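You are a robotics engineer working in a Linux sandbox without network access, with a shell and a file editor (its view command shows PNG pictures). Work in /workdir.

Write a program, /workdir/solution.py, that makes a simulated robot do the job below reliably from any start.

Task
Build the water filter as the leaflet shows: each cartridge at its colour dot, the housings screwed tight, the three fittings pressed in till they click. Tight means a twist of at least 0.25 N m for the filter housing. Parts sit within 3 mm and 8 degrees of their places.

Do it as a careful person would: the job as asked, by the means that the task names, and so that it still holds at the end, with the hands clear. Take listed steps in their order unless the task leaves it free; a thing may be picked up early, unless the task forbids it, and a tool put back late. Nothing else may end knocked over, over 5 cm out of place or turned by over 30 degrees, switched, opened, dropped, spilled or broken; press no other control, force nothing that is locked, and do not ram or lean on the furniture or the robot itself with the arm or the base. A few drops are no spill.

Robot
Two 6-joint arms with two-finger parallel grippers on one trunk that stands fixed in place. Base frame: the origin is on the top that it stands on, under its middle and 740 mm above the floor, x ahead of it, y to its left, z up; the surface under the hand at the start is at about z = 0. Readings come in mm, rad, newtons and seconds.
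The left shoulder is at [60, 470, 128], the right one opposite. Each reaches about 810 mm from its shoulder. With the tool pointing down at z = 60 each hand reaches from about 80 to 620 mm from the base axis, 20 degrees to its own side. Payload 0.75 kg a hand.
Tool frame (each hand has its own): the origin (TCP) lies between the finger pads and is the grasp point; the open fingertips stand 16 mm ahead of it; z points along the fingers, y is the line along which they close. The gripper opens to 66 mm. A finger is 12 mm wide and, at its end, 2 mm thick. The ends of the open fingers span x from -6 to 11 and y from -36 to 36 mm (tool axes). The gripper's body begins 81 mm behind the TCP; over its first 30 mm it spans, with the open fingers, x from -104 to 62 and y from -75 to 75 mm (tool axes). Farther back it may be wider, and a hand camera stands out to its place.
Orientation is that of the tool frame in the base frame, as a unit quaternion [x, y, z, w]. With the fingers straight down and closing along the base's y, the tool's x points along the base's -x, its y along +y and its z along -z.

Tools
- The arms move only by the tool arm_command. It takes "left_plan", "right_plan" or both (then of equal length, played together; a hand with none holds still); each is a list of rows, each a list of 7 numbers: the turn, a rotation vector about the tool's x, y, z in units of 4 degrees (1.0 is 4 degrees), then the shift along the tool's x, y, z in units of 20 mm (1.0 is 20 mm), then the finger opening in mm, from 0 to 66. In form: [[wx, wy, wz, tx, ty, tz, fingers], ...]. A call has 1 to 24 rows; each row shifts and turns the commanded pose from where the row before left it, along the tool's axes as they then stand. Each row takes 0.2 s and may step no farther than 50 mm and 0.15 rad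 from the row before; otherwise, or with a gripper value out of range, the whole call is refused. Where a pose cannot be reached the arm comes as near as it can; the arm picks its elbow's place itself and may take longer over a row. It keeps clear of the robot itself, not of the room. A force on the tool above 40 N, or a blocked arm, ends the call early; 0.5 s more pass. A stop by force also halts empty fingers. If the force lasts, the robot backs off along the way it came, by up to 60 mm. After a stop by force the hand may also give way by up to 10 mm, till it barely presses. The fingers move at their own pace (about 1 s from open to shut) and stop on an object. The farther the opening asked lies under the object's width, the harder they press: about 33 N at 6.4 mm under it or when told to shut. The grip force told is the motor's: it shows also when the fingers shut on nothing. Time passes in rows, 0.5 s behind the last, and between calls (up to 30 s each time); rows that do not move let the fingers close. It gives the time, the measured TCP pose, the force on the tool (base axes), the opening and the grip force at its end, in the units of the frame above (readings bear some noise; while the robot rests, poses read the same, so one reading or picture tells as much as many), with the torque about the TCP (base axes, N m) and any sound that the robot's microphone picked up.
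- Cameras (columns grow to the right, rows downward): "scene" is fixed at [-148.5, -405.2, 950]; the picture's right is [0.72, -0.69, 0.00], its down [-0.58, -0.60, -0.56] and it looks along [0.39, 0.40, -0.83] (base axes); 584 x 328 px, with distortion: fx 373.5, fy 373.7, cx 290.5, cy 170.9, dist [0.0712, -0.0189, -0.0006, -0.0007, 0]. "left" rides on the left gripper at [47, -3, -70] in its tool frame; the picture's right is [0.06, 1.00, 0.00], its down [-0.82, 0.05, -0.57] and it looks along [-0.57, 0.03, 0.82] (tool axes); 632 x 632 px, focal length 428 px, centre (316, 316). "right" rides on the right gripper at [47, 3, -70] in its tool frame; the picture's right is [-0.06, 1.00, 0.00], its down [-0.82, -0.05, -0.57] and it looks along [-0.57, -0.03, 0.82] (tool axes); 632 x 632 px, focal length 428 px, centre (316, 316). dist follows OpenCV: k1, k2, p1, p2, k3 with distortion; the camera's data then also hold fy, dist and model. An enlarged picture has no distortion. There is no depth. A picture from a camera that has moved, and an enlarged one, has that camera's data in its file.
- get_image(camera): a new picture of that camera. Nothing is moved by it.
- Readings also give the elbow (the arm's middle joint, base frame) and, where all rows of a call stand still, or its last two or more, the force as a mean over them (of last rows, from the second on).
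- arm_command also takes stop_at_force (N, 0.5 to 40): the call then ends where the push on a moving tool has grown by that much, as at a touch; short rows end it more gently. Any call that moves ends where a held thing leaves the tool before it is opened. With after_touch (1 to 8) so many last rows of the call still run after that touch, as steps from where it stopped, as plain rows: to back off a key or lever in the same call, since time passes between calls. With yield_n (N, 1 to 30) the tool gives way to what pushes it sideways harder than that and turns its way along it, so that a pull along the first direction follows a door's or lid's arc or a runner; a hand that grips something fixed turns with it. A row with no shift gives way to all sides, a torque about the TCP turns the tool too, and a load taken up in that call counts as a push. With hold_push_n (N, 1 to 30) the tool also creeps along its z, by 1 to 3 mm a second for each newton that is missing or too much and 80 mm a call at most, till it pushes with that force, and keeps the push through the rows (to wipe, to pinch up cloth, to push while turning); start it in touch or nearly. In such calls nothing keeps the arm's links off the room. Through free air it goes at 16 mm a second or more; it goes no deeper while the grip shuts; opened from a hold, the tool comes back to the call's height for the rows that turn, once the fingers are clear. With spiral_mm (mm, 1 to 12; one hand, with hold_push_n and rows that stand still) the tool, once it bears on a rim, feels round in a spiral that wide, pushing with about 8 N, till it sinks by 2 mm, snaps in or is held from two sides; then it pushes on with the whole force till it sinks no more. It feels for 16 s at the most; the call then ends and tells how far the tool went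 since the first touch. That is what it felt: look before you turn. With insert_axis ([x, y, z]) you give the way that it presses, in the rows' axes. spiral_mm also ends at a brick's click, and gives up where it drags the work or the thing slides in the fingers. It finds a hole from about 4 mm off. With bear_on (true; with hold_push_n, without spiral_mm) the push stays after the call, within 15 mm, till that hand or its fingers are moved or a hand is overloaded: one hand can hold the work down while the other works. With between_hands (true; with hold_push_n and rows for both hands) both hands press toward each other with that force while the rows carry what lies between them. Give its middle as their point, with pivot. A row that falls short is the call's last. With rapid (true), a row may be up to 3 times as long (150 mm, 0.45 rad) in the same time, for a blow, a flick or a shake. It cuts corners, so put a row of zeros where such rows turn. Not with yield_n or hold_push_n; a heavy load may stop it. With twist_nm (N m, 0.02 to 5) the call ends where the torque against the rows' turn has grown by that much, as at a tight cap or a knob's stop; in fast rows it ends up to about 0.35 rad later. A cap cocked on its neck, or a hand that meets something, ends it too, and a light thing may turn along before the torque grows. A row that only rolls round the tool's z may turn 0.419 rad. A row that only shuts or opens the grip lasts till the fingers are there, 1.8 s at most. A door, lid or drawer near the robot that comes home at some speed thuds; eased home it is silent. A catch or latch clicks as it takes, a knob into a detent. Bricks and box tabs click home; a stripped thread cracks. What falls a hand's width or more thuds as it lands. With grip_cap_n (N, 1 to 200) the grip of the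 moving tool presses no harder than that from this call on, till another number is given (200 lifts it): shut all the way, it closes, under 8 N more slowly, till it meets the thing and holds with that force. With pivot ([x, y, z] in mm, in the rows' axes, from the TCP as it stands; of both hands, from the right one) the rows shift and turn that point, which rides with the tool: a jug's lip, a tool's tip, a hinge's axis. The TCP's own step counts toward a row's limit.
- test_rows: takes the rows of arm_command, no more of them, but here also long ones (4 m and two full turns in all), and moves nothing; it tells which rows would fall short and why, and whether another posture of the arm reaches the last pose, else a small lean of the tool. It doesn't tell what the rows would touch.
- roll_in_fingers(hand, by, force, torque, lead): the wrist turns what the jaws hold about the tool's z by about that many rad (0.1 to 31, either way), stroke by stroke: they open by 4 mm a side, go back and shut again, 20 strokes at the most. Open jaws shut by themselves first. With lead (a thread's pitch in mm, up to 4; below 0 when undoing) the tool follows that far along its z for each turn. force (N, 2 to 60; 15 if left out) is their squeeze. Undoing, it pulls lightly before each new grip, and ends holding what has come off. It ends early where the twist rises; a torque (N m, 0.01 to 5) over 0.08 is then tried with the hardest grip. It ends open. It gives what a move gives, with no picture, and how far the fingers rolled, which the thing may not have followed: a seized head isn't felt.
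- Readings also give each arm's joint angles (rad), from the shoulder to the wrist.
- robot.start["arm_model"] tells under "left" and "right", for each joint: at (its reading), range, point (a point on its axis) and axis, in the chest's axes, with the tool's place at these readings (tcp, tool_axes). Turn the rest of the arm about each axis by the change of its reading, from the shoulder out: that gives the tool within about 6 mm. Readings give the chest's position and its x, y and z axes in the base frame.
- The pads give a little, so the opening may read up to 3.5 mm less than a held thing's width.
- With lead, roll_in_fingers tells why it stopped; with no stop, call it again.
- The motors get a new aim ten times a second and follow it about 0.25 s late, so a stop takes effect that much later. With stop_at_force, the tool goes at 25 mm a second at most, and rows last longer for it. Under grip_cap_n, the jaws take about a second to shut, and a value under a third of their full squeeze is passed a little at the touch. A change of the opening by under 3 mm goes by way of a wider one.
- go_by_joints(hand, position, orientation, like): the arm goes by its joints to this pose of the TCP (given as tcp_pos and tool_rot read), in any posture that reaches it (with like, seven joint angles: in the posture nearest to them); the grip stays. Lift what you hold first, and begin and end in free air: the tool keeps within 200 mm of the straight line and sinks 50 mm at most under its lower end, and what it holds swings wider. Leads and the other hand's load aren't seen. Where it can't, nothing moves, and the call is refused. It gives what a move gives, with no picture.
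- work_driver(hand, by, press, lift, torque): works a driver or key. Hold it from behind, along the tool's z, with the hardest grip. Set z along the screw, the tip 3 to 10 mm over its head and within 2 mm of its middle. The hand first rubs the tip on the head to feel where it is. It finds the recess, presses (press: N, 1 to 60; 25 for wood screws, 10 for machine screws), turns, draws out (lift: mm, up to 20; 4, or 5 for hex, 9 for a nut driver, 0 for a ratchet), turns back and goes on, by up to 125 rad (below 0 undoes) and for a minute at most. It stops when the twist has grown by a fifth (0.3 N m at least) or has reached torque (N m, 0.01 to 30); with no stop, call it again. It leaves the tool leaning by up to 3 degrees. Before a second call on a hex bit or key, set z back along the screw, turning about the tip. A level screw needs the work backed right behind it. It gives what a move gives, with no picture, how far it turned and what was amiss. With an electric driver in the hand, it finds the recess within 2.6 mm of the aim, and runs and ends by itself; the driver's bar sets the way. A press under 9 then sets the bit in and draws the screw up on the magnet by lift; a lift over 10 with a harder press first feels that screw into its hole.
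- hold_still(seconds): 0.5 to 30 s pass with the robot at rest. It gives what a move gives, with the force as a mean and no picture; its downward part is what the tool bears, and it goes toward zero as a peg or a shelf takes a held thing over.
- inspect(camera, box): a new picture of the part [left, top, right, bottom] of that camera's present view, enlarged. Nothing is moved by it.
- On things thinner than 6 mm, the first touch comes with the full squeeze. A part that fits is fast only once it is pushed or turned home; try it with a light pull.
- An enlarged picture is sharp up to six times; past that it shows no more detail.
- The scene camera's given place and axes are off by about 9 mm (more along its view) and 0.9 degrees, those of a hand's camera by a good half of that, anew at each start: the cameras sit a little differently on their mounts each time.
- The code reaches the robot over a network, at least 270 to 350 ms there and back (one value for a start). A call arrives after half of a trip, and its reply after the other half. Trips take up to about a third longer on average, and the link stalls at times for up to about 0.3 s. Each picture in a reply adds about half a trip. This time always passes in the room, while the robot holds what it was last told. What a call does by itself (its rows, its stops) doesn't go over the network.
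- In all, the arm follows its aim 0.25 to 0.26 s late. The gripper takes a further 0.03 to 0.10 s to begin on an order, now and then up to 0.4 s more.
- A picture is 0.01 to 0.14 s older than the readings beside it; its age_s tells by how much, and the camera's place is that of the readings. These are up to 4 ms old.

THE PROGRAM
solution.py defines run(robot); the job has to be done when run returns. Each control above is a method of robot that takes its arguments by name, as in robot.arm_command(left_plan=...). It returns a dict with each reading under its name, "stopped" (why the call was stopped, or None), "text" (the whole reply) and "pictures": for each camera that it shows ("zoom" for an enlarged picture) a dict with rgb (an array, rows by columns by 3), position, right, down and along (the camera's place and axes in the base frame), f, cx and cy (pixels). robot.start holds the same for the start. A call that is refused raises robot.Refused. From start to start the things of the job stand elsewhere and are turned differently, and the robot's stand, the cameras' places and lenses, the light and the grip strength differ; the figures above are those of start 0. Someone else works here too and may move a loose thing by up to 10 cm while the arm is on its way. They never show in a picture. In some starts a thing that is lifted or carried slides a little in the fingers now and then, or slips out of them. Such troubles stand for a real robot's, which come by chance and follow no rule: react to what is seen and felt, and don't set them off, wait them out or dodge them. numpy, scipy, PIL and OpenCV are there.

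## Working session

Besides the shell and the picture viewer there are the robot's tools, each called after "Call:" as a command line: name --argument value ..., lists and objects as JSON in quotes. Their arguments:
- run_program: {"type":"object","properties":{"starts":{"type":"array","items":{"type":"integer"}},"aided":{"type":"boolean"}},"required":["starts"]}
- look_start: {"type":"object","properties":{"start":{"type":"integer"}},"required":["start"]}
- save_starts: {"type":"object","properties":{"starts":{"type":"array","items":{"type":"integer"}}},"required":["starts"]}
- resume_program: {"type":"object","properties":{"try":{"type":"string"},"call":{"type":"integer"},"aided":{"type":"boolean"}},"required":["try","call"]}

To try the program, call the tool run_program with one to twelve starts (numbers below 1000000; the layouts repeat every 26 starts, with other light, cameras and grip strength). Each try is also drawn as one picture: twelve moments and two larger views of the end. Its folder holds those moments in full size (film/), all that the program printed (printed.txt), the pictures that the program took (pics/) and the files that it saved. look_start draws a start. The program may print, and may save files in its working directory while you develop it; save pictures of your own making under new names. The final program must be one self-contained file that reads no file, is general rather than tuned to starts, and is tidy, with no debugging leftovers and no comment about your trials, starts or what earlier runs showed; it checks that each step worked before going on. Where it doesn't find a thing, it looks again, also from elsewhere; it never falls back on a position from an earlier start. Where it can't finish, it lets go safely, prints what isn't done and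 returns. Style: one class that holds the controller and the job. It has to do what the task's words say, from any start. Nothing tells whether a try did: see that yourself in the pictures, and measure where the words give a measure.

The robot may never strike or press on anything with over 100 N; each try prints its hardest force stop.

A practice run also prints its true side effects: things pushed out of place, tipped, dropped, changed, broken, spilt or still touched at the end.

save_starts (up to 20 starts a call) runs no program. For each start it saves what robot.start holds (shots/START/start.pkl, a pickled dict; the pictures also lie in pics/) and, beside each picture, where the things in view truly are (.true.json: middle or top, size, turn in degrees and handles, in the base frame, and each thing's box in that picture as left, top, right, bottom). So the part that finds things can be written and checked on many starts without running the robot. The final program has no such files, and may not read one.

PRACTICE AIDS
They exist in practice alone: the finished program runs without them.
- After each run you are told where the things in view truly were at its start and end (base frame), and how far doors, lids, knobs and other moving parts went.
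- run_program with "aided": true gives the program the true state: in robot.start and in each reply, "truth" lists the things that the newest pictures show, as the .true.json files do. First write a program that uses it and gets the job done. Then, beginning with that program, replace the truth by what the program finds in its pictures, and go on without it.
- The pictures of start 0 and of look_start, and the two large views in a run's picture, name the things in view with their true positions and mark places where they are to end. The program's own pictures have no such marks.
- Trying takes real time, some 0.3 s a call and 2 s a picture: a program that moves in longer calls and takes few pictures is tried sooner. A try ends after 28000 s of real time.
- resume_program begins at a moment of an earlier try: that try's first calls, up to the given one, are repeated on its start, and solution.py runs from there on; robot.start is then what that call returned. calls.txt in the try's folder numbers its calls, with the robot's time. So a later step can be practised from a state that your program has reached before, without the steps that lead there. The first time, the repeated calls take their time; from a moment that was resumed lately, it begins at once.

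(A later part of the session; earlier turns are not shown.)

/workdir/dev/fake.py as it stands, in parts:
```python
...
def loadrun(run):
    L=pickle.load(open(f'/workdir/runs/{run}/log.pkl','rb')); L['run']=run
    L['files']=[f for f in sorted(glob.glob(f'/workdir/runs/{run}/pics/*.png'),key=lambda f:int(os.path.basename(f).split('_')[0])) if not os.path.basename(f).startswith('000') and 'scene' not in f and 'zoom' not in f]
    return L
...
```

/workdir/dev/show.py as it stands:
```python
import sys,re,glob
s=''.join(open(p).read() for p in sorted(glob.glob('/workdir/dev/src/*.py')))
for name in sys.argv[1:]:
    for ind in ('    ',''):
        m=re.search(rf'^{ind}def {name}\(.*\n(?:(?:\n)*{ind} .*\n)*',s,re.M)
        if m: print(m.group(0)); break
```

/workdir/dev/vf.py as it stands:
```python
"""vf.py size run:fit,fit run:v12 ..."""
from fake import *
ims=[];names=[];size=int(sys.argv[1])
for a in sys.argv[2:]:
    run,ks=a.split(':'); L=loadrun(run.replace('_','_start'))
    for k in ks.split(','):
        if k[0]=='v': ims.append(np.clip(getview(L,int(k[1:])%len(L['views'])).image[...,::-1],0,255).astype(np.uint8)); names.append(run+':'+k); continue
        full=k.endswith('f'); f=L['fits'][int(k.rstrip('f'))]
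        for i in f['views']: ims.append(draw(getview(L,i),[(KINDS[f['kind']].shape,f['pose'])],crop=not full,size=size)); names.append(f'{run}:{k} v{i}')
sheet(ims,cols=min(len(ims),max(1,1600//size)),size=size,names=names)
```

```bash
cd /workdir/dev; cat src/d_vision.py; python show.py spout_shape elbow_shape; grep -n "^SPOUT\|^ELBOW\|^STOPPER" -A4 src/c_parts.py
```

```text
# --------------------------------------------------------------------------------------------------------- vision

RANDOM = np.random.default_rng(0)
CELL = 3.0
FINGER_PATCHES = (np.s_[540:600, 5:25], np.s_[540:600, -20:-2], np.s_[330:350, 10:50], np.s_[330:350, -50:-10])


def project(view, points):
    """Pixels of points that are given in the camera's frame."""
    return view.focal * points[..., :2] / np.maximum(points[..., 2:], 5) + view.centre


def pixel(image, spots):
    """The values of an image nearest to some spots; spots outside take the border's."""
    limit = np.array(image.shape[1::-1]) - 1
    columns, rows = np.moveaxis(np.clip(spots + 0.5, 0, limit).astype(int), -1, 0)
    return image[rows, columns]


def blot_out(mask, view, points):
    """Clears a view's mask where the convex body over some points of the room shows."""
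    local = apply(inverse(view.camera), points)
    if (local[:, 2] > 5).any():
        cv2.fillConvexPoly(mask, cv2.convexHull(project(view, local[local[:, 2] > 5]).astype(np.int32)), 0)


def make_view(picture, tool, mount, gap):
    """A hand camera's picture, white-balanced on the grey fingers, with a mask of what these leave free."""
    image = cv2.GaussianBlur(np.asarray(picture["rgb"], np.float32), (0, 0), 0.7)
    grey = np.median(np.concatenate([image[patch].reshape(-1, 3) for patch in FINGER_PATCHES]), 0) + 1
    view = Record(image=image * np.clip(grey.mean() / grey, 0.8, 1.25), camera=tool @ mount, fields={}, hidden_by=[],
                  focal=picture["f"], centre=np.array([picture["cx"], picture["cy"]]) - 0.5)
    free = np.pad(np.ones(np.subtract(image.shape[:2], 2), np.uint8), 1)
    for sign in (-1, 1) if gap is not None else ():
        blot_out(free, view, apply(tool, (FINGER_CORNERS + gap / 2 * Y) * (1, sign, 1)))
    view.free = view.vacant = cv2.erode(free, np.ones((11, 11))) > 0
    view.grain = np.median(norm(image[::3, 2::3] - image[::3, :-2:3], axis=-1)) / 2 + 0.3
    return view


def edge_field(image, blur, valid):
    """For each pixel the doubled direction across the nearby edge, as a complex number of size 0 to 1."""
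    gx, gy = (cv2.Sobel(image, cv2.CV_32F, *order, scale=1 / 8) for order in ((1, 0), (0, 1)))
    xx, yy, xy = (cv2.GaussianBlur(cv2.transform(a * b, np.ones((1, 3))) * valid, (0, 0), blur)
                  for a, b in ((gx, gx), (gy, gy), (gx, gy)))
    floor = 2 * float(np.median(np.r_[(xx + yy)[valid][::7], 0])) + 1 / blur
    return (xx - yy + 2j * xy) / (xx + yy + floor) * valid


def tint_match(colours, tint):
    """How well colours agree with a tint, from 0 to 1."""
    r, g, b = np.moveaxis(np.log(np.maximum(colours, 0) + 8), -1, 0)
    level = colours.mean(-1)
    if tint in ("white", "grey", "black"):
        plain = ramp(np.maximum(np.maximum(b - r, g - r), 0.5 * (r - b)), 0.17, 0.07)
        return plain * {"white": ramp(level, 90, 140), "grey": 1, "black": ramp(level, 135, 100)}[tint]
    if tint == "board":
        return ramp(g - r, 0.02, 0.07) * ramp(g - b, -0.03, 0.02) * ramp(level, 170, 140)
    if tint == "orange":
        return ramp(r - b, 0.3, 0.55) * ramp(g - b, 0.12, 0.25)
    if tint == "green":
        return ramp(g - r, 0.13, 0.24) * ramp(g - b, 0.12, 0.22)
    if tint == "blue":
        return ramp(b - r, 0.35, 0.55) * ramp(b - g, 0.15, 0.28)
    return ramp(r - g, 0.2, 0.45) * ramp(g - b, 0.25, 0.12)


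def in_sight(view, points):
    """Which points of the room are in the picture and hidden neither by the fingers nor by known things."""
    seen = pixel(view.free, project(view, apply(inverse(view.camera), points)))
    if view.hidden_by and seen.any():
        rays = np.linspace(points[seen], view.camera[:3, 3], 40)[1:-4]
        girth = np.outer(ramp(np.arange(len(rays)), 0, 5), norm(rays[1] - rays[0], axis=1) / 2.5)
        seen[seen] = (clearance(rays, view.hidden_by, 10.0) > girth).all(0)
    return seen


def seen_outline(view, shape, T):
    """The outline of a shape at T as the view has it, in the room's frame."""
    points, directions = outline(shape, place(inverse(T), view.camera[:3, 3]))
    points, directions = apply(T, points), directions @ T[:3, :3].T
    seen = in_sight(view, points)
    return points[seen], directions[seen]


def seen_colours(view, shape, T):
    """The colours that a view has on the skin of a shape at T, and the tints that belong there."""
    skin = shape.skin[shape.skin[:, 6] > 0]
    rays = unit(place(inverse(T), view.camera[:3, 3]) - skin[:, :3])
    facing = (rays * skin[:, 3:6]).sum(1) > 0.35
    skin, rays = skin[facing], rays[facing]
    skin = skin[distance_to(shape, skin[:, None, :3] + rays[:, None] * np.geomspace(1, 130, 12)[:, None]).min(1) > 0]
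    points = apply(T, skin[:, :3])
    seen = in_sight(view, points)
    return pixel(view.image, project(view, apply(inverse(view.camera), points[seen]))), skin[seen, 6].astype(int)


def colour_score(views, shape, T):
    colours, tints = (np.concatenate(parts) for parts in zip(*(seen_colours(view, shape, T) for view in views)))
    shares = [tint_match(colours[tints == k], TINTS[k]).mean() for k in set(tints) if (tints == k).sum() > 4]
    return sum(shares) / max(len(shares), 1)


def agreement(view, spots, ahead, blur):
    """How well the picture's edges at some spots run toward the spots ahead of them, from -1 to 1."""
    if blur not in view.fields:
        view.fields[blur] = edge_field(view.image, blur, view.free)
    return -(pixel(view.fields[blur], spots) * (unit(ahead - spots) @ (1, -1j)) ** 2).real


def course_score(views, shape, T, blur):
    """How well the pictures' edges run along the outline. Unlike their places, this holds for shiny things too."""
    scores = []
    for view in views:
        points, directions = seen_outline(view, shape, T)
        spots = project(view, apply(inverse(view.camera), np.array([points, points + directions])))
        scores += list(agreement(view, *spots, blur))
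    return sum(scores) / max(len(scores), 20)


def search_pose(views, shape, T, about, spread):
    """The pose near T at which the outline follows the pictures' edges best; it varies in the frame about."""
    back, marks = inverse(about), []
    for view in views:
        points, directions = seen_outline(view, shape, T)
        some = RANDOM.permutation(len(points))[:110]
        marks.append(apply(back, np.r_[points[some], points[some] + directions[some]]))
    best = np.zeros((1, 6))
    for share, count in ((1, 1500), (0.4, 500), (0.16, 400), (0.06, 300), (0.025, 200)):
        tries = np.r_[best, best[RANDOM.integers(len(best), size=count)] + share * RANDOM.normal(size=(count, 6))]
        poses, total = about @ untwist(tries * spread), 0
        for view, mark in zip(views, marks):
            if len(mark):
                spots, ahead = np.split(project(view, apply(inverse(view.camera) @ poses, mark)), 2, axis=1)
                blur = (1.2, 3.0, 7.0)[np.searchsorted((4, 18), np.median(abs(spots[-30:] - spots[0])))]
                total = total + agreement(view, spots, ahead, blur).sum(1)
        score = 2 * total / max(sum(map(len, marks)), 1) - 0.002 * (tries ** 2).sum(1)
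        best = tries[np.argsort(-score)[:count // 100]]
    return about @ untwist(best[0] * spread) @ back @ T


def match_edges(view, shape, T, reach):
    """Looks across the outline for the picture's edges, within about reach pixels.

    Gives the outline's points, the gradients of their misses (pixels per mm), the misses, and how clearly each
    was found (0 to 1).
    """
    points, directions = seen_outline(view, shape, T)
    if not len(points):
        return points, points, np.zeros(0), np.zeros(0)
    local = apply(inverse(view.camera), points)
    spots = project(view, local)
    course = unit(project(view, local + 0.1 * directions @ view.camera[:3, :3]) - spots)
    normal = course[:, ::-1] * (1, -1)
    steps = np.arange(-2 * reach - 1.5, 2 * reach + 1.6, 0.5)
    grid = spots[:, None] + normal[:, None] * steps[:, None]
    strips = [cv2.remap(view.image, (grid + side * course[:, None]).astype(np.float32), None, cv2.INTER_CUBIC)
              for side in (-1.5, 0, 1.5)]
    profile = sum(strips) / 3
    slope = norm(profile[:, 2:] - profile[:, :-2], axis=-1)
    before, peak, after = slope[:, :-2], slope[:, 1:-1], slope[:, 2:]
    askew = norm(strips[2] - strips[0], axis=-1)[:, 2:-2] / 3
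    real = (peak >= before) & (peak > after) & (peak > 2.2 * view.grain) & (askew < 0.6 * peak)
    merit = real * pixel(view.free, grid[:, 2:-2]) * peak ** 0.7 * np.exp(-0.5 * (steps[2:-2] / reach) ** 2)
    at = np.arange(len(points)), merit.argmax(1)
    misses = steps[2:-2][at[1]] + 0.25 * (before - after)[at] / np.minimum((before - 2 * peak + after)[at], -1e-6)
    gradients = np.c_[normal, -(normal * local[:, :2]).sum(1) / local[:, 2]] * view.focal / local[:, 2:]
    found = (merit[at] > 0) * ramp(peak[at] / view.grain, 2, 5) * ramp(askew[at] / (peak[at] + 1e-6), 0.45, 0.2)
    return points, gradients @ view.camera[:3, :3].T, misses * (found > 0), found


def fit_pose(views, shape, guess, about, spread, search=True):
    """Fits a shape to pictures. It may lie off the guess by spread (three turns, three shifts) in the frame about.

    Gives the pose, the share of the outline that lies on edges, the number of outline points in sight, and the
    information that the pictures hold on a twist in the room's frame.
    """
    spread, back = np.asarray(spread, float), inverse(about)
    T = search_pose(views, shape, guess, about, spread) if search else guess
    for reach in (3.0, 2.0, 1.5, 1.2, 1.0):
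        points, gradients, misses, found = map(np.concatenate, zip(*(match_edges(v, shape, T, reach) for v in views)))
        J = np.c_[np.cross(points, gradients), gradients]
        scaled, step = J @ adjoint(about) * spread, np.zeros(6)
        offset = twist(back @ T @ inverse(guess) @ about) / spread
        for _ in range(4):
            weights = found / (1 + ((misses - scaled @ step) / (0.4 * reach)) ** 2)
            weighted = scaled.T * weights * min(1, 40 * len(views) / max(weights.sum(), 1))    # edges err together
            step = np.linalg.solve(weighted @ scaled + np.eye(6), weighted @ misses - offset)
        T = about @ untwist(step * spread) @ back @ T
    good = found * ramp(abs(misses - scaled @ step), 1.1, 0.5)
    return Record(pose=T, quality=good.sum() / max(len(good), 20), count=len(good), information=(J.T * weights) @ J)


def make_sighting(hand, q, view, fit, floor):
    """A fit as calibrate takes it; floor is the least doubt in its turn and in its shift."""
    A = adjoint(fit.pose)
    doubt = inverse(A.T @ fit.information @ A + np.diag([10] * 3 + [1e-4] * 3)) / 2 + np.diag(np.repeat(floor, 3)) ** 2
    return Record(hand=hand, q=q, pose=inverse(view.camera) @ fit.pose, weights=np.linalg.cholesky(inverse(doubt)).T)


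def level_maps(views, level, corner, size, tints):
    """What the views show on a level plane, cell by cell: whether it is seen, its edges and its tints."""
    maps = {name: np.zeros(size[::-1], np.float32) for name in ("seen", "cos", "sin", *tints)}
    for view in views:
        eye = view.camera[:3, 3]
        height = max(eye[2] - level, 1)
        first, last = (np.clip((eye[:2] + side * (1.1 * height + 100) - corner) / CELL, 0, size).astype(int)
                       for side in (-1, 1))
        if min(last - first) < 4:
            continue
        x, y = corner + CELL * first
        rays = inverse(view.camera)[:3] @ [[CELL / 2, 0, x], [0, CELL / 2, y], [0, 0, level], [0, 0, 1]]
        warp = np.r_[view.focal * rays[:2] + np.outer(view.centre, rays[2]), rays[2:]]
        smooth = cv2.GaussianBlur(view.image, (0, 0), min(0.17 * CELL * view.focal / height, 4))
        flat, free = (cv2.warpPerspective(image, warp, (2 * (last - first)).tolist(), borderMode=cv2.BORDER_REPLICATE,
                                          flags=cv2.INTER_LINEAR | cv2.WARP_INVERSE_MAP)
                      for image in (smooth, view.vacant.astype(np.uint8)))
        rows, columns = np.ogrid[:flat.shape[0], :flat.shape[1]]
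        free = (free > 0) & (rays[2, 0] * columns + rays[2, 1] * rows + rays[2, 2] > 20)
        field = edge_field(flat, 1.3, free)[::2, ::2]
        paint = {tint: tint_match(flat[::2, ::2], tint) for tint in tints}
        for name, layer in dict(seen=1, cos=field.real, sin=field.imag, **paint).items():
            maps[name][first[1]:last[1], first[0]:last[0]] += layer * free[::2, ::2]
    return {name: np.minimum(layer, 1) if name == "seen" else layer / (maps["seen"] + 0.3)
            for name, layer in maps.items()}


def stencil(shape, rest):
    """A resting shape from above: some outline points with their directions, and some skin points with tints."""
    eye = place(inverse(rest), 600 * Z)
    points, directions = outline(shape, eye)
    edges = np.c_[apply(rest, points), directions @ rest[:3, :3].T]
    skin = shape.skin[(shape.skin[:, 6] > 0) & (shape.skin[:, 3:6] @ rest[2, :3] > 0.4)]
    skin = skin[distance_to(shape, skin[:, None, :3] + np.outer(np.geomspace(1, 130, 12), rest[2, :3])).min(1) > 0]
    edges = edges[abs(edges[:, 5]) < 0.95]
    headings = np.round(np.arctan2(edges[:, 4], edges[:, 3]) * 4 / np.pi).astype(int) % 4
    rare_first = np.argsort(RANDOM.random(len(edges)) * np.bincount(headings)[headings] ** 0.6)
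    return edges[rare_first[:80]], RANDOM.permutation(np.c_[apply(rest, skin[:, :3]), skin[:, 6]])[:30]


def likely_poses(views, shape, is_round, rest, low, high, count):
    """The poses between the corners low and high in which a shape at rest matches the views best."""
    edges, paint = stencil(shape, rest)
    radius = norm(np.r_[edges[:, :2], paint[:, :2]], axis=1).max()
    border, (width, depth) = int(radius / CELL) + 2, ((high - low) / CELL).astype(int)
    heights = np.r_[edges[:, 2], paint[:, 2]]
    layers = np.round((heights - np.median(heights)) / max(9, np.ptp(heights) / 7))
    maps = {layer: level_maps(views, heights[layers == layer].mean(), low - border * CELL,
                              (width + 2 * border, depth + 2 * border),
                              {TINTS[int(k)] for k in paint[layers[len(edges):] == layer, 3]}) for layer in set(layers)}
    turns = 1 if is_round and rest[2, 2] > 0.9 else int(np.clip(radius, 20, 90))
    best, best_yaw = np.full((depth, width), -1, np.float32), np.zeros((depth, width))
    for yaw in round_angles(turns):
        cells = np.round(apply(spin(Z, yaw), np.r_[edges[:, :3], paint[:, :3]])[:, :2] / CELL).astype(int) + border
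        course = 2 * (np.arctan2(edges[:, 4], edges[:, 3]) + yaw)
        edge, tint, seen = np.zeros((3, depth, width), np.float32)
        for i, ((x, y), layer) in enumerate(zip(cells, layers)):
            terms = ([("cos", -np.cos(course[i]), edge), ("sin", -np.sin(course[i]), edge)] if i < len(edges) else
                     [(TINTS[int(paint[i - len(edges), 3])], 1, tint), ("seen", 1, seen)])
            for name, weight, total in terms:
                cv2.scaleAdd(maps[layer][name][y:y + depth, x:x + width], float(weight), total, total)
        share = np.maximum(seen / len(paint), 0.7)
        score = (edge / len(edges) / share + 0.1) * (tint / len(paint) / share + 0.15)
        best_yaw[score > best] = yaw
        best = np.maximum(best, score)
    rows, columns = np.nonzero((best == cv2.dilate(best, np.ones((9, 9)))) & (best > 0.1))
    return [pose(best_yaw[y, x] * Z, (*(low + CELL * np.array([x, y])), 0)) @ rest
            for y, x in sorted(zip(rows, columns), key=lambda cell: -best[cell])[:count]]


def best_views(views, kind, T, count=3):
    """The views that show most of a thing at T, and largest."""
    points = apply(T, RANDOM.permutation(kind.points)[:30])
    worth = [in_sight(view, points).mean() / norm(view.camera[:3, 3] - points.mean(0)) for view in views]
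    return [views[i] for i in np.argsort(worth)[::-1][:count] if worth[i] >= 0.3 * max(worth)]


def shown(views, kind, T):
    """How fully the best of the views show a thing at T: 1 where it is enough to know the thing by."""
    points = apply(T, RANDOM.permutation(kind.points)[:40])
    return ramp(max(in_sight(view, points).mean() for view in views), 0, 0.5)


def promise(views, kind, T):
    """A quick measure of how well a thing near T agrees with the views."""
    views = best_views(views, kind, T)
    return course_score(views, kind.shape, T, 3.0) * (0.1 + colour_score(views, kind.shape, T)) * shown(views, kind, T)


def fit_thing(views, kind, guess, about, spread):
    """As fit_pose; the fit's match tells how well the outline agrees, and its merit counts in the colours too."""
    fit = max((fit_pose(views, kind.shape, guess, about, spread, search) for search in (False, True)),
              key=lambda fit: fit.quality)
    fit.match = (fit.quality + course_score(views, kind.shape, fit.pose, 1.2)) / 2
    fit.merit = fit.match * (0.1 + colour_score(views, kind.shape, fit.pose))
    keep(views, kind, guess, fit)
    return fit


def fit_resting(views, kind, guess, reach=4.0, askew=False):
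    """Fits a thing that rests within about reach mm of the guess. One that has fallen may lie askew on something."""
    size, lean = norm(kind.shape.high - kind.shape.low), 0.025 * reach if kind is SPOUT else 0.006
    yaw = 0.001 if kind.is_round and abs(guess[2, 2]) > 0.9 else min(3 * reach / size, 0.3)
    views, middle = best_views(views, kind, guess), moved(place(guess, kind.shape.middle))
    fit = fit_thing(views, kind, guess, middle, (lean, lean, yaw, reach, reach, 1 + lean * size / 3))
    for _ in range(2 * askew):
        leaning = fit_thing(views, kind, fit.pose, middle, (reach / 25, reach / 25, yaw, reach, reach, reach))
        fit = leaning if leaning.merit > fit.merit + 0.08 else fit
    return fit


def table_edge(views, axis, inner, outer):
    """Where, between inner and outer along x (0) or y (1), the table top ends; inner if that does not show."""
    corner, size = np.array([150.0, -550]), np.array([170, 366])
    corner[axis], size[axis] = min(inner, outer), abs(outer - inner) / CELL
    maps = level_maps(views, 0, corner, size, ())
    strength = (1 - 2 * axis) * maps["cos"].sum(axis) / np.maximum(maps["seen"].sum(axis), 30)
    places = corner[axis] + CELL * np.flatnonzero(strength > max(0.8 * strength.max(), 0.4))
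    return min(places, key=lambda value: abs(value - inner), default=inner)

def spout_shape(hook=True):
    bend = [np.array([0, 32 * np.cos(a) - 32, 129 + 32 * np.sin(a)]) for a in np.linspace(0, np.pi, 9)]
    course = [44 * Z, *bend, bend[-1] - 13.7 * Z] if hook else [44 * Z, 85 * Z]
    return join(stem_shape(6, "any"), lathe([(14, 13), (40, 13), (44, 9)], "grey"),
                *(lathe([(0, 4.85), (norm(b - a), 4.85)], "grey", at=frame(X, unit(b - a), a),
                        rims=[(norm(b - a), 4.85)] * (hook and b is course[-1]))
                  for a, b in itertools.pairwise(course)))

def elbow_shape():
    branch = pose(np.pi / 2 * X, 32 * Z)
    return join(stem_shape(5, "blue"), lathe([(14, 9), (39, 9), (42, 6)], "blue"),
                lathe([(7, 6.9), (26, 6.9)], "blue", at=branch, rims=[(26, 6.9)]))

186:ELBOW = make_kind("elbow", elbow_shape(), [LYING, inverse(LYING), UPRIGHT, INVERTED], (0, BOARD_TOP), rims=(14,),
187-                  grips=grips(33 * Z, 18, 0) + grips(19 * Z, 18, 1, depth=10.5) + grips(4.5 * Z, 10, 3, depth=12)
188-                  + grips((0, -19, 32), 14, 2, spin(X, np.pi / 2), depth=11))
189:STOPPER = make_kind("stopper", stopper_shape(), [UPRIGHT, LYING, INVERTED], (0, BOARD_TOP), True, rims=(14,),
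190-                    grips=grips(23 * Z, 18, 0, depth=10.5) + grips(4.5 * Z, 8, 3, depth=12))
191:SPOUT = make_kind("spout", spout_shape(), [spin(Y, 1.635), spin(Y, -1.635), UPRIGHT], (0, 12), rims=(14,),
192-                  cue=spout_shape(hook=False),
193-                  grips=grips(28 * Z, 26, 0) + grips(62 * Z, 10, 1, depth=11) + grips(105 * Z, 10, 2, depth=12))
194-
195-
```

```bash
cd /workdir/dev; W=170 ./ev 032_60 'XXXX' | grep "fit#.*spout" | tail -4; python vf.py 400 032_60:379f,382f,383f,387f,391f,395f,400f,412f
```

```text
[931] fit#408 spout m0.82 t0.75 q0.71 n124 [-0.6 1.1 -0.4] true-[9.6 -54. 0.8]
[931] fit#409 spout m0.83 t0.75 q0.72 n123 [-0.6 1.1 -0.5] true-[9.6 -54. 0.9]
[939] fit#412 spout m0.48 t0.55 q0.56 n297 [-0.5 0. -0.7] true-[11.2 -54.3 2.]
[939] fit#413 spout m0.48 t0.55 q0.56 n297 [-0.5 0. -0.7] true-[11.2 -54.3 2.]
```

View /workdir/tmp/a.png

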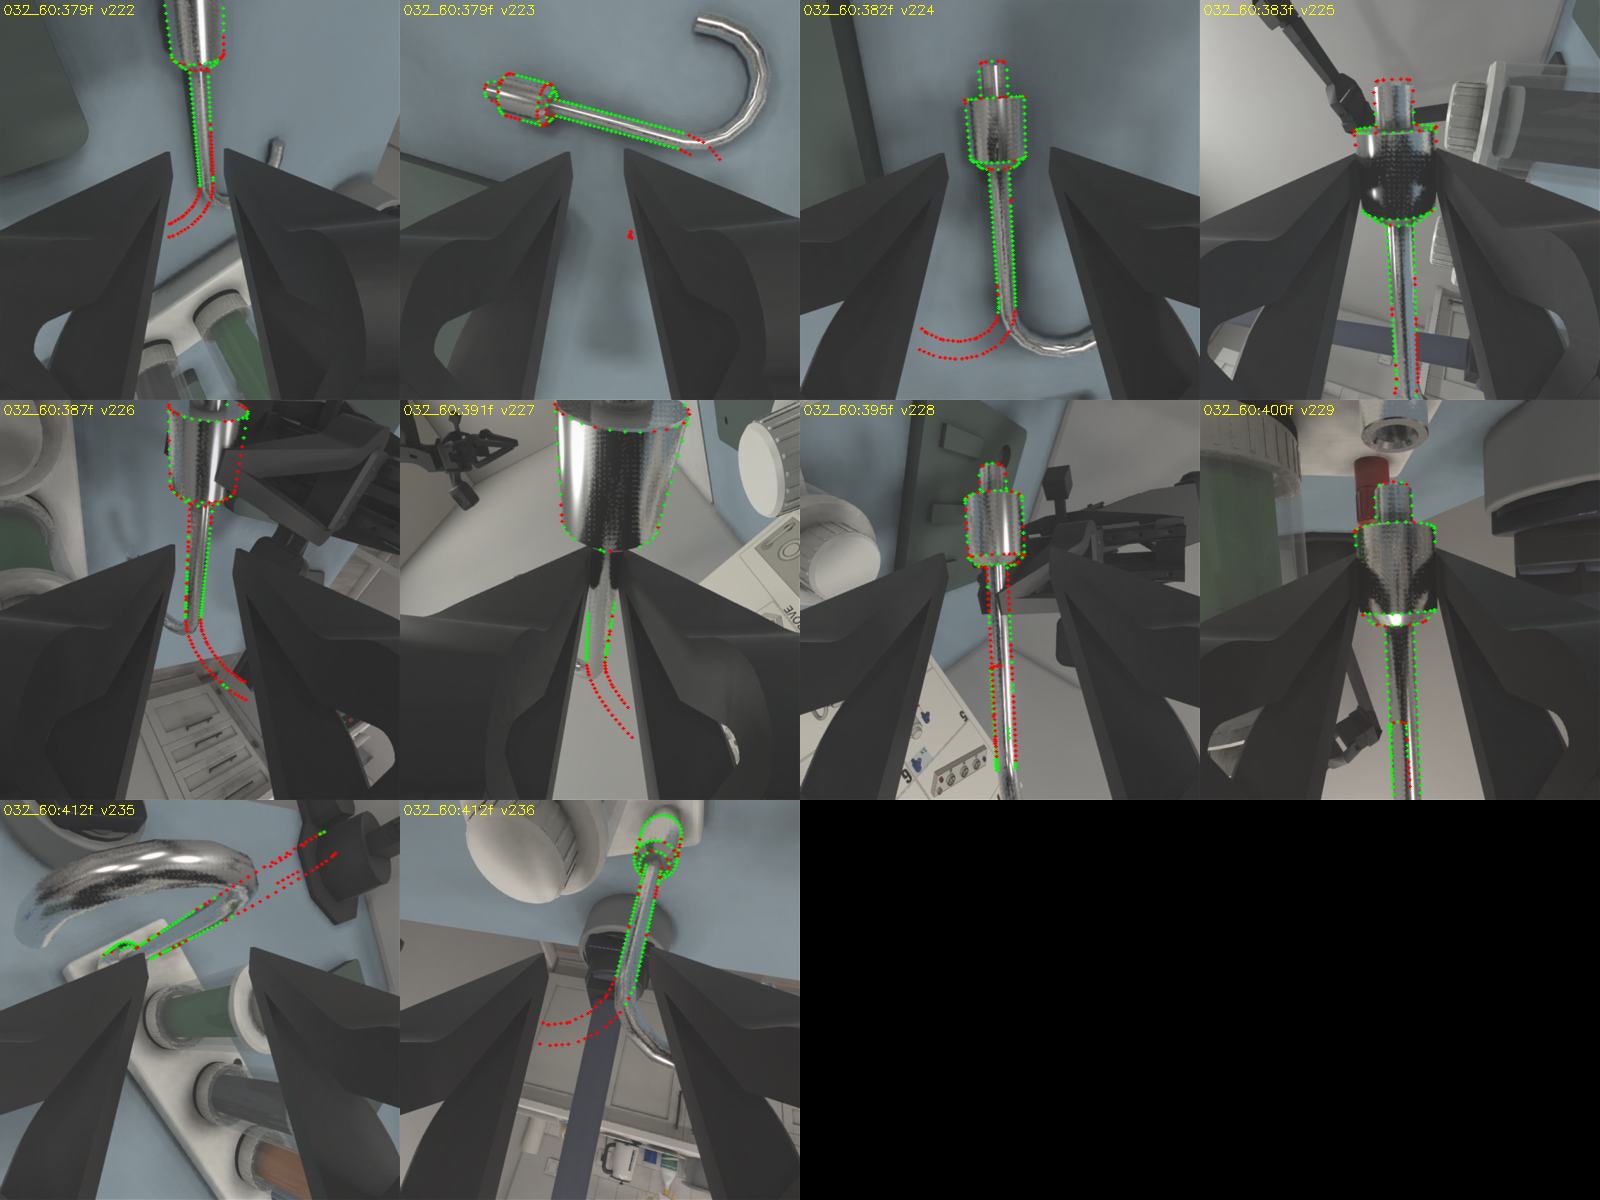

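```bash
cd /workdir/dev; cat fake.py | head -90; cat u4.py; python show.py make_kind join lathe
```

```text
"""kinematic stand-in for the robot, to try code paths offline"""
import os; os.environ['PARTS']='abcdefghijk'
from lib import *
import lib
exec(open('/workdir/dev/wrap.py').read(),vars(lib)); from lib import *
class Fake:
    class Refused(Exception): pass
    def __init__(s):
        s.T={h:pose(np.pi*Y,(340,-170*SIDE[h],240)) for h in SIDE}; s.gap={h:66 for h in SIDE}; s.start=s.reply(); s.rows=0
    def reply(s):
        r=dict(stopped=None,text='')
        for h in SIDE: r.update({h+'_tool_rot':Rotation.from_matrix(s.T[h][:3,:3]).as_quat(),h+'_tcp_pos':s.T[h][:3,3],h+'_finger_gap':s.gap[h],h+'_contact_force':[0]*3,h+'_ft_torque':[0]*3})
        return r
    def arm_command(s,**k):
        for h in SIDE:
            for r in k.get(h+'_plan',[]): s.T[h]=s.T[h]@pose(np.radians(4)*np.array(r[:3]),20*np.array(r[3:6])); s.gap[h]=r[6]; s.rows+=1
        return s.reply()
    def go_by_joints(s,hand,position,orientation,like):
        s.T[hand]=pose(Rotation.from_quat(orientation).as_rotvec(),position); return s.reply()
def loadrun(run):
    L=pickle.load(open(f'/workdir/runs/{run}/log.pkl','rb')); L['run']=run
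    L['files']=[f for f in sorted(glob.glob(f'/workdir/runs/{run}/pics/*.png'),key=lambda f:int(os.path.basename(f).split('_')[0])) if not os.path.basename(f).startswith('000') and 'scene' not in f and 'zoom' not in f]
    return L
def getview(L,i):
    d=L['views'][i]; p=dict(L['calls'][d['call']-1]['pics'][d['hand']]); p['rgb']=cv2.imread(L['files'][i-len(L['views'])])[...,::-1]
    v=make_view(p,d['tool'],d['mount'],d['gap']); v.index=i; v.hand=d['hand']; return v
def getjob(L,tag='end'):
    job=FilterBuilder(Fake()); restore(job,[s for s in L['snaps'] if tag in(s[1],s[0])][0][2]); return job
def truth(L,last=False):
    seen={}
    for c in L['calls']:
        for t in c['r'].get('truth') or []:
            seen[(t['name'],tuple(np.round(np.array(t['centre'])/3)))]=t
    return list(seen.values())
import glob,re,sys
for d in sorted(sum([glob.glob(f'/workdir/runs/{r}_*') for r in sys.argv[1:]],[])):
    ev=open(d+'/events.txt').read().splitlines()
    out=[]
    for name,tag in(('elbow','elb'),('spout','spo')):
        idx=[i for i,e in enumerate(ev) if 'examined '+name in e]
        if not idx: continue
        i=idx[-1]; nums=lambda s:[float(x) for x in re.findall(r'-?\d+\.\d*',s)]
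        ex=nums(ev[i]); j=max(k for k in range(i) if 'SNAP hover' in ev[k])
        offs=[nums(e.split('tilt')[1])[2] for e in ev[j:i] if ' offset ' in e]
        w=[e for e in ev[:j] if ' gap ' in e][-1].split()[-1]
        end=[e for e in ev if 'END' in e]
        t=re.findall(r"\('\w*%s\w*', (-?\d+), (-?\d+), (-?\d+), (\d+)\)"%tag,end[0]) if end else ''
        out.append(f"{name} w{w} held {[round(o,1) for o in offs]} exam {ex[2]:.1f} true {(int(t[0][3])+180)%360-180 if t else ''}")
    print(d[-11:].replace('start',''),' | '.join(out))
def make_kind(name, shape, attitudes=(UPRIGHT,), levels=(0,), is_round=False, flips=(UPRIGHT,), solid=None, cue=None,
              grips=(), rims=(), drop=0):
    """A kind of thing, with the poses in which it can rest over the origin; cue is a piece that may show alone.

    A part also has its grips, the heights over its seat at which it may catch on its way down (rims), and the one
    at which it may be let go (drop).
    """
    rests = []
    for attitude, level in itertools.product(attitudes, levels):
        middle, lowest = place(attitude, shape.middle), apply(attitude, shape.skin[:, :3])[:, 2].min()
        rests.append(moved((-middle[0], -middle[1], level - lowest)) @ attitude)
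    return Record(name=name, shape=shape, solid=solid or shape, rests=rests, is_round=is_round,
                  cues=[shape, cue] if cue else [shape], flips=flips,
                  symmetries=np.concatenate([flip @ spin(Z, SPINS if is_round else SPINS[:1]) for flip in flips]),
                  points=shape.skin[::2 * (len(shape.skin) // 300) + 1, :3], grips=grips, rims=rims, drop=drop)

def join(*shapes):
    return make_shape(**{name: [row for shape in shapes for row in getattr(shape, name)]
                         for name in ("rods", "blocks", "edges", "cores", "skin")})

def lathe(profile, tint="any", bore=0.0, at=np.eye(4), rims=None):
    """A turned piece. Its profile and its visible rims (all, if not given) are lists of (height, radius)."""
    axis, tint = at[:3, 2], TINTS.index(tint)
    rods, edges, cores, skin = [], [], [], []

    def spokes(radius, pitch):
        return (at @ spin(Z, round_angles(4 * int(np.clip(1.6 * radius / pitch, 2, 12)))))[:, :3, 0]

    for z, r in profile if rims is None else rims:
        edges += [(*(place(at, z * Z) + r * s), *np.cross(axis, s)) for s in spokes(r, 2.5)]
    closed = [(profile[0][0], bore), *profile, (profile[-1][0], bore)]
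    for (z0, r0), (z1, r1) in zip(closed, closed[1:]):
        length = np.hypot(z1 - z0, r1 - r0)
        for z, r in np.linspace((z0, r0), (z1, r1), int(length / 7) + 3)[:-1]:
            skin += [(*(place(at, z * Z) + r * s), *unit((z1 - z0) * s + (r0 - r1) * axis), tint) for s in spokes(r, 6)]
        if z1 > z0:
            rods.append((place(at, z0 * Z), place(at, z1 * Z), r0, r1, bore))
            marks = np.linspace((z0, r0), (z1, r1), 2 * int(length / 2.8) + 1)[1::2]
            cores += [(*place(at, z * Z), *axis, r, (r1 - r0) / (z1 - z0)) for z, r in marks]
    return make_shape(rods, (), edges, cores, skin)
```

```bash
cd /workdir/dev; W=130 ./ev 032_66 ' base \[|fit#.* base|gap |hold' | sed 's/array//g' | awk '/before stopper/{f=1} f' | head -60
```

```text
[626] SNAP before stopper
[634] fit#305 stopper m0.71 t0.73 q0.61 n113 [0.3 0.6 -0.2] true-[-7.2 -1.5 1.3]
[634] fit#306 stopper m0.73 t0.74 q0.63 n113 [0. -0.1 0.] true-[-7.2 -1.4 1.3]
[634] fit#307 stopper m0.73 t0.74 q0.63 n113 [0. -0.1 0.] true-[-7.2 -1.4 1.3]
[634] grips [6 147] [120, 144] [6 147] 1.85
[634] pick right 18 cost 0.93 1.85 lean 45.01 [0. 0. 45.]
[637] fit#308 stopper m0.52 t0.77 q0.75 n61 [0.7 -0.3 -0.1] true-[-7.8 -1.2 1.4]
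[639] at grip [0.15 -0.13 -0.15 0.15 -0.04 -0.05]
[643] SNAP hover stopper
[644] fit#309 stopper m0.36 t0.58 q0.49 n41 [0.3 -0.8 0.3] true-[-3. -2.6 1.4]
[644] fit#310 stopper m0.36 t0.59 q0.51 n41 [0.3 -0.9 0.3] true-[-3.1 -2.6 1.5]
[644] fit#311 stopper m0.57 t0.76 q0.74 n38 [0.5 -1.3 1.] true-[-3.3 -2.1 0.8]
[644] offset [0.89 0.71 35.66] tilt [0.44 0.46 0.16]
[650] lowered to 21 [-2.56 -0.23 23.09] [-0.7 -0.7 0.2] 
[650] fit#313 stopper m0.72 t0.82 q0.79 n37 [-0.4 0.9 -0.1] true-[-3.6 -3.4 0.4]
[650] fit#314 stopper m0.72 t0.82 q0.79 n37 [-0.4 1. -0.1] true-[-3.6 -3.5 0.4]
[650] offset [-2.9 0.93 22.74] tilt [0.16 -0.62 0.44]
[652] lowered to 17 [1.96 0.8 18.82] [1.2 1.3 -0.2] 
[654] lowered to 5 [0.55 1.58 11.05] [1.9 1.9 1.1] 
[654] fit#316 stopper m0.68 t0.83 q0.85 n34 [0.2 -0.4 0.] true-[-3.8 -3.1 0.1]
[654] fit#317 stopper m0.69 t0.83 q0.85 n34 [0.2 -0.5 0.] true-[-3.8 -3. 0.1]
[654] offset [0.54 0.95 11.23] tilt [-0.95 -0.34 0.25]
[657] lowered to 5 [-0.34 1.01 8.2] [-3.3 -2.2 0.5] sway
[657] fit#319 stopper m0.53 t0.80 q0.83 n32 [0. -0.1 0.] true-[-4. -3. 1.1]
[657] fit#320 stopper m0.53 t0.80 q0.83 n32 [0. -0.1 0.] true-[-4. -3. 1.1]
[657] offset [-0. 0.98 8.47] tilt [-0.74 -0.05 0.66]
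[657] SNAP in stopper
[659] lowered to -3 [0.2 1.05 1.38] [0.8 1.4 0.8] 
[661] lowered to -6 [0.15 1.46 1.] [-2.2 -1.1 3.7] 
[663] lowered to 2 [-0.02 0.73 1.56] [3.5 3.2 -0.1] 
[665] lowered to -7 [-0.59 0.63 0.5] [-2.6 -3.2 4.7] sway
[666] robot: heard: pop
[667] lowered to -11 [-0.34 0.89 0.38] [-3.1 -6. 8.] sway
[667] fit#322 stopper m0.68 t0.82 q0.81 n28 [-0.1 0.3 -0.1] true-[-3.5 -2.9 1.3]
[667] fit#323 stopper m0.68 t0.82 q0.81 n28 [-0.1 0.3 -0.1] true-[-3.5 -2.9 1.3]
[667] offset [-0.37 1.58 0.35] tilt [-1.56 -0.46 1.13]
[674] fit#326 stopper m0.79 t0.77 q0.75 n110 [-0.2 -0. -0.4] true-[-4.7 -1.9 0.4]
[674] fit#327 stopper m0.79 t0.77 q0.76 n110 [-0.2 0.1 -0.5] true-[-4.7 -2.1 0.4]
[674] examined stopper [-0.24 -0.52 0. 0.17 0.12 -0.44] 0.77 0.79
[674] SETBACK the stopper does not sit right
[674] SNAP setback
[679] fit#328 stopper m0.74 t0.73 q0.67 n112 [0.2 0. 0.1] true-[-4.9 -2. 0.3]
[679] fit#329 stopper m0.77 t0.77 q0.73 n111 [-0.5 0.1 0.1] true-[-4.4 -2.1 0.2]
[679] fit#330 stopper m0.77 t0.77 q0.73 n111 [-0.5 0.1 0.1] true-[-4.4 -2.1 0.2]
[679] grips [7 21] [120, 144] [7 21] 2.70
[679] pick right 18 cost 1.17 2.70 lean 45.46 [0. 0. 45.]
[684] fit#331 stopper m0.70 t0.69 q0.68 n52 [-1.1 1.2 -0.7] true-[-3.7 -3.1 1.]
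[687] at grip [0.16 0.27 -0.09 -0.34 0.02 -1.41]
[688] robot: heard: snap
[690] SNAP hover stopper
[691] fit#332 stopper m0.49 t0.54 q0.54 n42 [-0.2 0.2 -1.1] true-[-3. -3.5 0.4]
[691] fit#333 stopper m0.49 t0.55 q0.56 n42 [-0.1 0.3 -1.2] true-[-3.2 -3.6 0.5]
[691] fit#334 stopper m0.51 t0.57 q0.58 n41 [-0.2 0.1 -1.] true-[-3. -3.4 0.3]
[691] fit#335 stopper m0.50 t0.56 q0.58 n42 [-0.1 0.4 -1.2] true-[-3.1 -3.7 0.5]
[691] offset (True, False) [-4.68 -1.98 21.7] tilt [1.24 7.28 1.09]
[706] SETBACK the base is nowhere to be seen
[706] SNAP setback
[709] robot: heard: pop | stops so far: 1, the hardest at 40 N | stopped in row 17 (right hand): the force on the tool passed its 
[709] SETBACK the right arm stopped in row 17 (right hand): the force on the tool passed its limit at 40 N (the readings are from 
[709] SNAP setback
```

```bash
cd /workdir/dev; cat > u5.py <<'E'
from fake import *
import re
L=loadrun(sys.argv[1]); a,b=int(sys.argv[2]),int(sys.argv[3]); h=sys.argv[4]; name=sys.argv[5]
for i in range(a,b):
    c=L['calls'][i-1]; r=c['r']
    tr=[(t['name'][:7],np.round(t['centre'],1).tolist()) for t in r.get('truth') or [] if name in t['name'] or 'base' in t['name'] or 'manif' in t['name']]
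    k=c.get('k') or c.get('kw') or c.get('args') or {}
    print(i,c.get('name'),len(k.get(h+'_plan',[])),re.findall(r'heard[^\n]*',r.get('text','')),r.get(h+'_tcp_pos'),r.get(h+'_contact_force'),r.get(h+'_finger_gap'),tr)
E
python u5.py 032_start66 655 692 right stopper; python show.py note_catch read send
```

```text
    def note_catch(self, taken):
        """A fitting's catch snaps as it takes and pops as it gives. Notes that for the fitting nearest to a hand."""
        tips = np.array([place(self.tool(arm), 10 * Z) for arm in self.arms])
        fittings = [thing for thing in self.things if thing.kind.name in PORTS and thing.fast != taken]
        rooms = [clearance(tips, [(thing.kind.solid, self.where(thing))], 300.0).min() for thing in fittings]
        if fittings:
            fittings[np.argmin(rooms)].fast = taken

    def read(self, reply):
        for arm in self.arms:
            turn = Rotation.from_quat(reply[arm.name + "_tool_rot"]).as_rotvec()
            arm.reading = pose(turn, reply[arm.name + "_tcp_pos"])
            arm.q = joints_for(arm.drawn, moved(arm.trim) @ arm.reading, 1)
            arm.gap, arm.force = reply[arm.name + "_finger_gap"], np.array(reply[arm.name + "_contact_force"])
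            arm.torque = np.array(reply[arm.name + "_ft_torque"])
        for sound in re.findall(r"\b(snap|pop)\b", reply.get("text") or ""):
            self.note_catch(sound == "snap")
        return reply

    def send(self, arm, aims, **options):
        """Moves the joints' aims through the given ones, a row each. Gives why the robot stopped, if it did."""
        rows = []
        for aim in aims:
            for parts in itertools.count(1):
                poses = tool_pose(arm.drawn, np.linspace(arm.aim, aim, parts + 1))
                steps = twist(inverse(poses[:-1]) @ poses[1:])
                if norm(steps[:, :3], axis=1).max() < 0.149 and norm(steps[:, 3:], axis=1).max() < 49:
                    break
            rows += np.c_[steps[:, :3] / np.radians(4), steps[:, 3:] / 20, [arm.opening] * parts].round(8).tolist()
            arm.aim = aim
        for chunk in np.array_split(rows, -(-len(rows) // 24)):
            reply = self.read(self.robot.arm_command(**{arm.name + "_plan": chunk.tolist()}, **options))
            stopped = reply["stopped"] or ("fell short" if "out of reach" in reply["text"] else None)
            if stopped:
                break
        else:
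            stopped = "went astray" if abs(self.eased(arm, arm.q) - arm.aim).max() > 0.2 else None
        if stopped:
            arm.aim, arm.aim_known = arm.q + arm.bias, False
        return stopped
Traceback (most recent call last):
  File "/workdir/dev/u5.py", line 8, in <module>
    print(i,c.get('name'),len(k.get(h+'_plan',[])),re.findall(r'heard[^\n]*',r.get('text','')),r.get(h+'_tcp_pos'),r.get(h+'_contact_force'),r.get(h+'_finger_gap'),tr)
                          ~~~^^^^^^^^^^^^^^^^^^^^^
TypeError: object of type 'int' has no len()
```

```bash
cd /workdir/dev; sed -i "s/len(k.get(h+'_plan',\[\]))/k.get(h+'_plan')/" u5.py; python u5.py 032_start66 655 692 right stopper | cut -c1-260
```

```text
655 arm_command 6 [] [418.1, 12.4, 67.6] [-1.8, -2.1, -0.7] 16.0 [('water f', [273.0, 31.0, 26.0]), ('drain s', [420.0, 19.0, 58.0])]
656 arm_command 24 [] [418.6, 12.4, 62.4] [-3.3, -2.2, 0.5] 16.0 [('water f', [273.0, 31.0, 26.0]), ('drain s', [420.0, 19.0, 53.0])]
657 get_image None [] None None None [('water f', [273.0, 31.0, 26.0]), ('drain s', [420.0, 19.0, 53.0])]
658 arm_command 11 [] [418.3, 12.6, 55.3] [0.8, 1.4, 0.8] 16.0 [('water f', [273.0, 31.0, 26.0]), ('drain s', [420.0, 19.0, 46.0])]
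659 get_image None [] None None None [('water f', [273.0, 31.0, 26.0]), ('drain s', [420.0, 19.0, 46.0])]
660 arm_command 10 [] [418.7, 12.7, 54.5] [-2.2, -1.1, 3.7] 16.0 [('water f', [273.0, 31.0, 26.0]), ('drain s', [420.0, 19.0, 45.0])]
661 get_image None [] None None None [('water f', [273.0, 31.0, 26.0]), ('drain s', [420.0, 19.0, 45.0])]
662 arm_command 7 [] [418.5, 12.2, 55.5] [3.5, 3.2, -0.1] 16.0 [('water f', [273.0, 31.0, 26.0]), ('drain s', [420.0, 19.0, 46.0])]
663 get_image None [] None None None [('water f', [273.0, 31.0, 26.0]), ('drain s', [420.0, 19.0, 46.0])]
664 arm_command 24 [] [417.9, 12.0, 54.5] [-2.6, -3.2, 4.7] 16.0 [('water f', [273.0, 30.0, 26.0]), ('drain s', [420.0, 19.0, 45.0])]
665 get_image None [] None None None [('water f', [273.0, 30.0, 26.0]), ('drain s', [420.0, 19.0, 45.0])]
666 arm_command 24 [] [417.8, 12.0, 54.5] [-3.1, -6.0, 8.0] 16.0 [('water f', [273.0, 30.0, 26.0]), ('drain s', [420.0, 19.0, 45.0])]
667 get_image None [] None None None [('water f', [273.0, 30.0, 26.0]), ('drain s', [420.0, 19.0, 45.0])]
668 arm_command 4 [] [417.8, 12.1, 53.3] [-0.8, 0.3, -0.8] 29.1 [('water f', [273.0, 30.0, 26.0]), ('drain s', [420.0, 19.0, 44.0])]
669 arm_command 12 [] [426.9, -15.2, 75.2] [-0.7, -0.6, -1.4] 29.1 [('water f', [273.0, 30.0, 26.0]), ('drain s', [420.0, 19.0, 44.0])]
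670 arm_command 24 [] [352.3, -442.2, 395.3] [1.5, 0.0, 2.0] 29.1 [('water f', [273.0, 30.0, 26.0]), ('drain s', [420.0, 19.0, 44.0])]
671 arm_command None [] [352.3, -442.2, 395.2] [0.1, 0.9, 1.0] 29.1 [('water f', [273.0, 30.0, 26.0]), ('drain s', [420.0, 19.0, 44.0])]
672 get_image None [] None None None [('water f', [273.0, 30.0, 26.0]), ('drain s', [420.0, 19.0, 44.0])]
673 arm_command None [] [352.2, -442.2, 395.1] [0.0, 0.3, 1.0] 29.1 [('water f', [273.0, 30.0, 26.0]), ('drain s', [420.0, 19.0, 44.0])]
674 get_image None [] None None None [('water f', [273.0, 30.0, 26.0]), ('drain s', [420.0, 19.0, 44.0])]
675 go_by_joints None [] [352.2, -442.2, 395.1] [0.3, 0.7, 0.3] 29.1 [('water f', [273.0, 30.0, 26.0]), ('drain s', [420.0, 19.0, 44.0])]
676 arm_command None [] [352.2, -442.2, 395.1] [0.2, 0.6, 0.5] 29.1 [('water f', [273.0, 30.0, 26.0]), ('drain s', [420.0, 19.0, 44.0])]
677 get_image None [] None None None [('water f', [273.0, 30.0, 26.0]), ('drain s', [420.0, 19.0, 44.0])]
678 arm_command None [] [350.9, -442.3, 394.7] [-1.6, 0.3, -1.1] 29.1 [('water f', [273.0, 30.0, 26.0]), ('drain s', [420.0, 19.0, 44.0])]
679 get_image None [] None None None [('water f', [273.0, 30.0, 26.0]), ('drain s', [420.0, 19.0, 44.0])]
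680 arm_command None [] [351.0, -442.4, 395.0] [-0.2, 1.0, 0.2] 29.1 [('water f', [273.0, 30.0, 26.0]), ('drain s', [420.0, 19.0, 44.0])]
681 arm_command 3 [] [350.4, -442.3, 394.6] [0.3, -0.7, 0.5] 29.1 [('water f', [273.0, 30.0, 26.0]), ('drain s', [420.0, 19.0, 44.0])]
682 go_by_joints None [] [349.1, -442.4, 394.5] [-0.2, 0.4, -1.3] 29.1 [('water f', [273.0, 30.0, 26.0]), ('drain s', [420.0, 19.0, 44.0])]
683 arm_command 24 [] [430.5, -16.8, 87.3] [-3.2, -2.7, -0.2] 29.1 [('water f', [273.0, 30.0, 26.0]), ('drain s', [420.0, 19.0, 44.0])]
684 get_image None [] None None None [('water f', [273.0, 30.0, 26.0]), ('drain s', [420.0, 19.0, 44.0])]
685 arm_command 8 [] [425.3, -2.6, 72.6] [0.2, 0.0, -0.4] 29.1 [('water f', [273.0, 30.0, 26.0]), ('drain s', [420.0, 19.0, 44.0])]
686 arm_command 6 [] [424.0, -1.4, 70.4] [0.2, 1.1, 0.1] 29.1 [('water f', [273.0, 30.0, 26.0]), ('drain s', [420.0, 19.0, 44.0])]
687 arm_command 10 [] [418.9, 11.1, 55.7] [1.1, 1.3, 0.0] 29.1 [('water f', [273.0, 30.0, 26.0]), ('drain s', [420.0, 19.0, 44.0])]
688 arm_command 5 [] [418.9, 10.6, 55.8] [-0.1, 1.1, 0.2] 16.3 [('water f', [273.0, 30.0, 26.0]), ('drain s', [420.0, 18.0, 44.0])]
689 arm_command 12 [] [416.1, 8.9, 76.6] [2.6, 2.5, -6.5] 16.4 [('water f', [271.0, 29.0, 38.0]), ('drain s', [416.0, 15.0, 65.0])]
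690 arm_command 6 [] [416.3, 9.9, 77.9] [-2.4, -2.2, -4.9] 16.4 [('water f', [271.0, 30.0, 38.0]), ('drain s', [417.0, 17.0, 66.0])]
691 get_image None [] None None None [('water f', [271.0, 30.0, 38.0]), ('drain s', [417.0, 17.0, 66.0])]
```

```bash
cd /workdir/dev; cat > u6.py <<'E'
from fake import *
import re,collections
L=loadrun('032_start66')
for i in (666,688): print(i,[l for l in L['calls'][i-1]['r'].get('text','').splitlines() if not re.match(r'(left|right|chest)',l)], list(L['calls'][i-1]['r'])[-6:],L['calls'][i-1].keys())
E
python u6.py; grep -n "heard\|robot:" wrap.py; cd ../runs; cat 03[012]_*/events.txt | grep -o "robot: heard[^|]*" | sort | uniq -c | sort -rn | head -20
```

```text
666 [] ['right_elbow', "right joints allow a turn about the tool's z of", 'chest position', 'chest axes', 'heard', 'truth'] dict_keys(['name', 'args', 'dt', 'extra', 'r', 'aim', 'bias', 'pics'])
688 [] ['right_elbow', "right joints allow a turn about the tool's z of", 'chest position', 'chest axes', 'heard', 'truth'] dict_keys(['name', 'args', 'dt', 'extra', 'r', 'aim', 'bias', 'pics'])
27:            if name != 'get_image' and extra.strip(' |'): say('  robot:', extra[:400])
44:    d = {k: v for k, v in vars(job).items() if k not in ('robot', 'left', 'right', 'heard')}
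     89 robot: heard: snap
      8 robot: heard: pop
      3 robot: heard: thud
      2 robot: heard: thud 
      1 robot: heard: thud, thud, thud
      1 robot: heard: thud, thud 
      1 robot: heard: pop 
```

```bash
cd /workdir/runs; for d in $(grep -l "heard: pop" 0[23]*/events.txt | xargs -n1 dirname); do echo -n "${d/start/}: "; grep -E "heard: (pop|snap)|SNAP (before|in) (elbow|stopper|spout)|SETBACK" $d/events.txt | awk '/before elbow/{f=1} f' | sed 's/  robot: heard://; s/SNAP //; s/SETBACK.*/SB/; s/|.*//' | tr -s ' ' | tr '\n' ' ' | cut -c1-420; echo; done
```

```text
028_38: [574] before elbow [619] in elbow [622] snap [630] before stopper [646] SB [671] in stopper [685] SB [696] pop [705] in stopper [706] snap [713] before spout [760] in spout [761] snap 

029_39: [676] before elbow [727] in elbow [728] snap [741] SB [749] SB [766] pop [796] in elbow [797] snap [804] before stopper [827] in stopper [828] snap [835] before spout [898] in spout [899] snap 

030_51: [1027] before elbow [1072] in elbow [1079] snap [1088] before stopper [1115] in stopper [1116] snap [1123] before spout [1143] SB [1186] in spout [1189] snap [1200] SB [1214] pop [1224] in spout [1225] snap 

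031_55: [710] before elbow [750] in elbow [751] snap [758] before stopper [783] in stopper [799] SB [819] in stopper [820] snap [827] before spout [850] in spout [851] snap [862] SB [873] pop [887] in spout [888] snap 

031_56: [596] before elbow [635] in elbow [636] snap [638] pop [645] before stopper [662] SB [688] in stopper [689] snap [696] before spout [735] in spout [736] snap 

031_62: [655] before elbow [709] in elbow [710] snap [712] pop [717] before stopper [739] in stopper [742] snap [750] before spout [810] in spout [811] snap 

032_65: [663] before elbow [723] in elbow [724] snap [737] SB [746] SB [768] pop [784] in elbow [785] snap [799] before stopper [821] in stopper [822] snap [829] before spout [845] SB [847] SB [884] in spout [891] snap 

032_66: [580] before elbow [617] in elbow [618] snap [626] before stopper [657] in stopper [666] pop [674] SB [688] snap [706] SB [709] pop  [709] SB [729] SB [781] SB [788] SB [807] SB [813] SB 

032_68: [721] before elbow [767] in elbow [768] snap [781] SB [790] SB [810] pop [833] SB [894] in elbow [895] snap [902] before stopper [921] SB [943] SB [964] SB [993] SB [1011] SB [1031] SB [1059] SB [1083] SB 

032_69: [675] before elbow [717] in elbow [720] snap [727] before stopper [753] in stopper [754] snap [761] before spout [811] in spout [812] snap [823] SB [836] pop [845] in spout [848] snap 
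```

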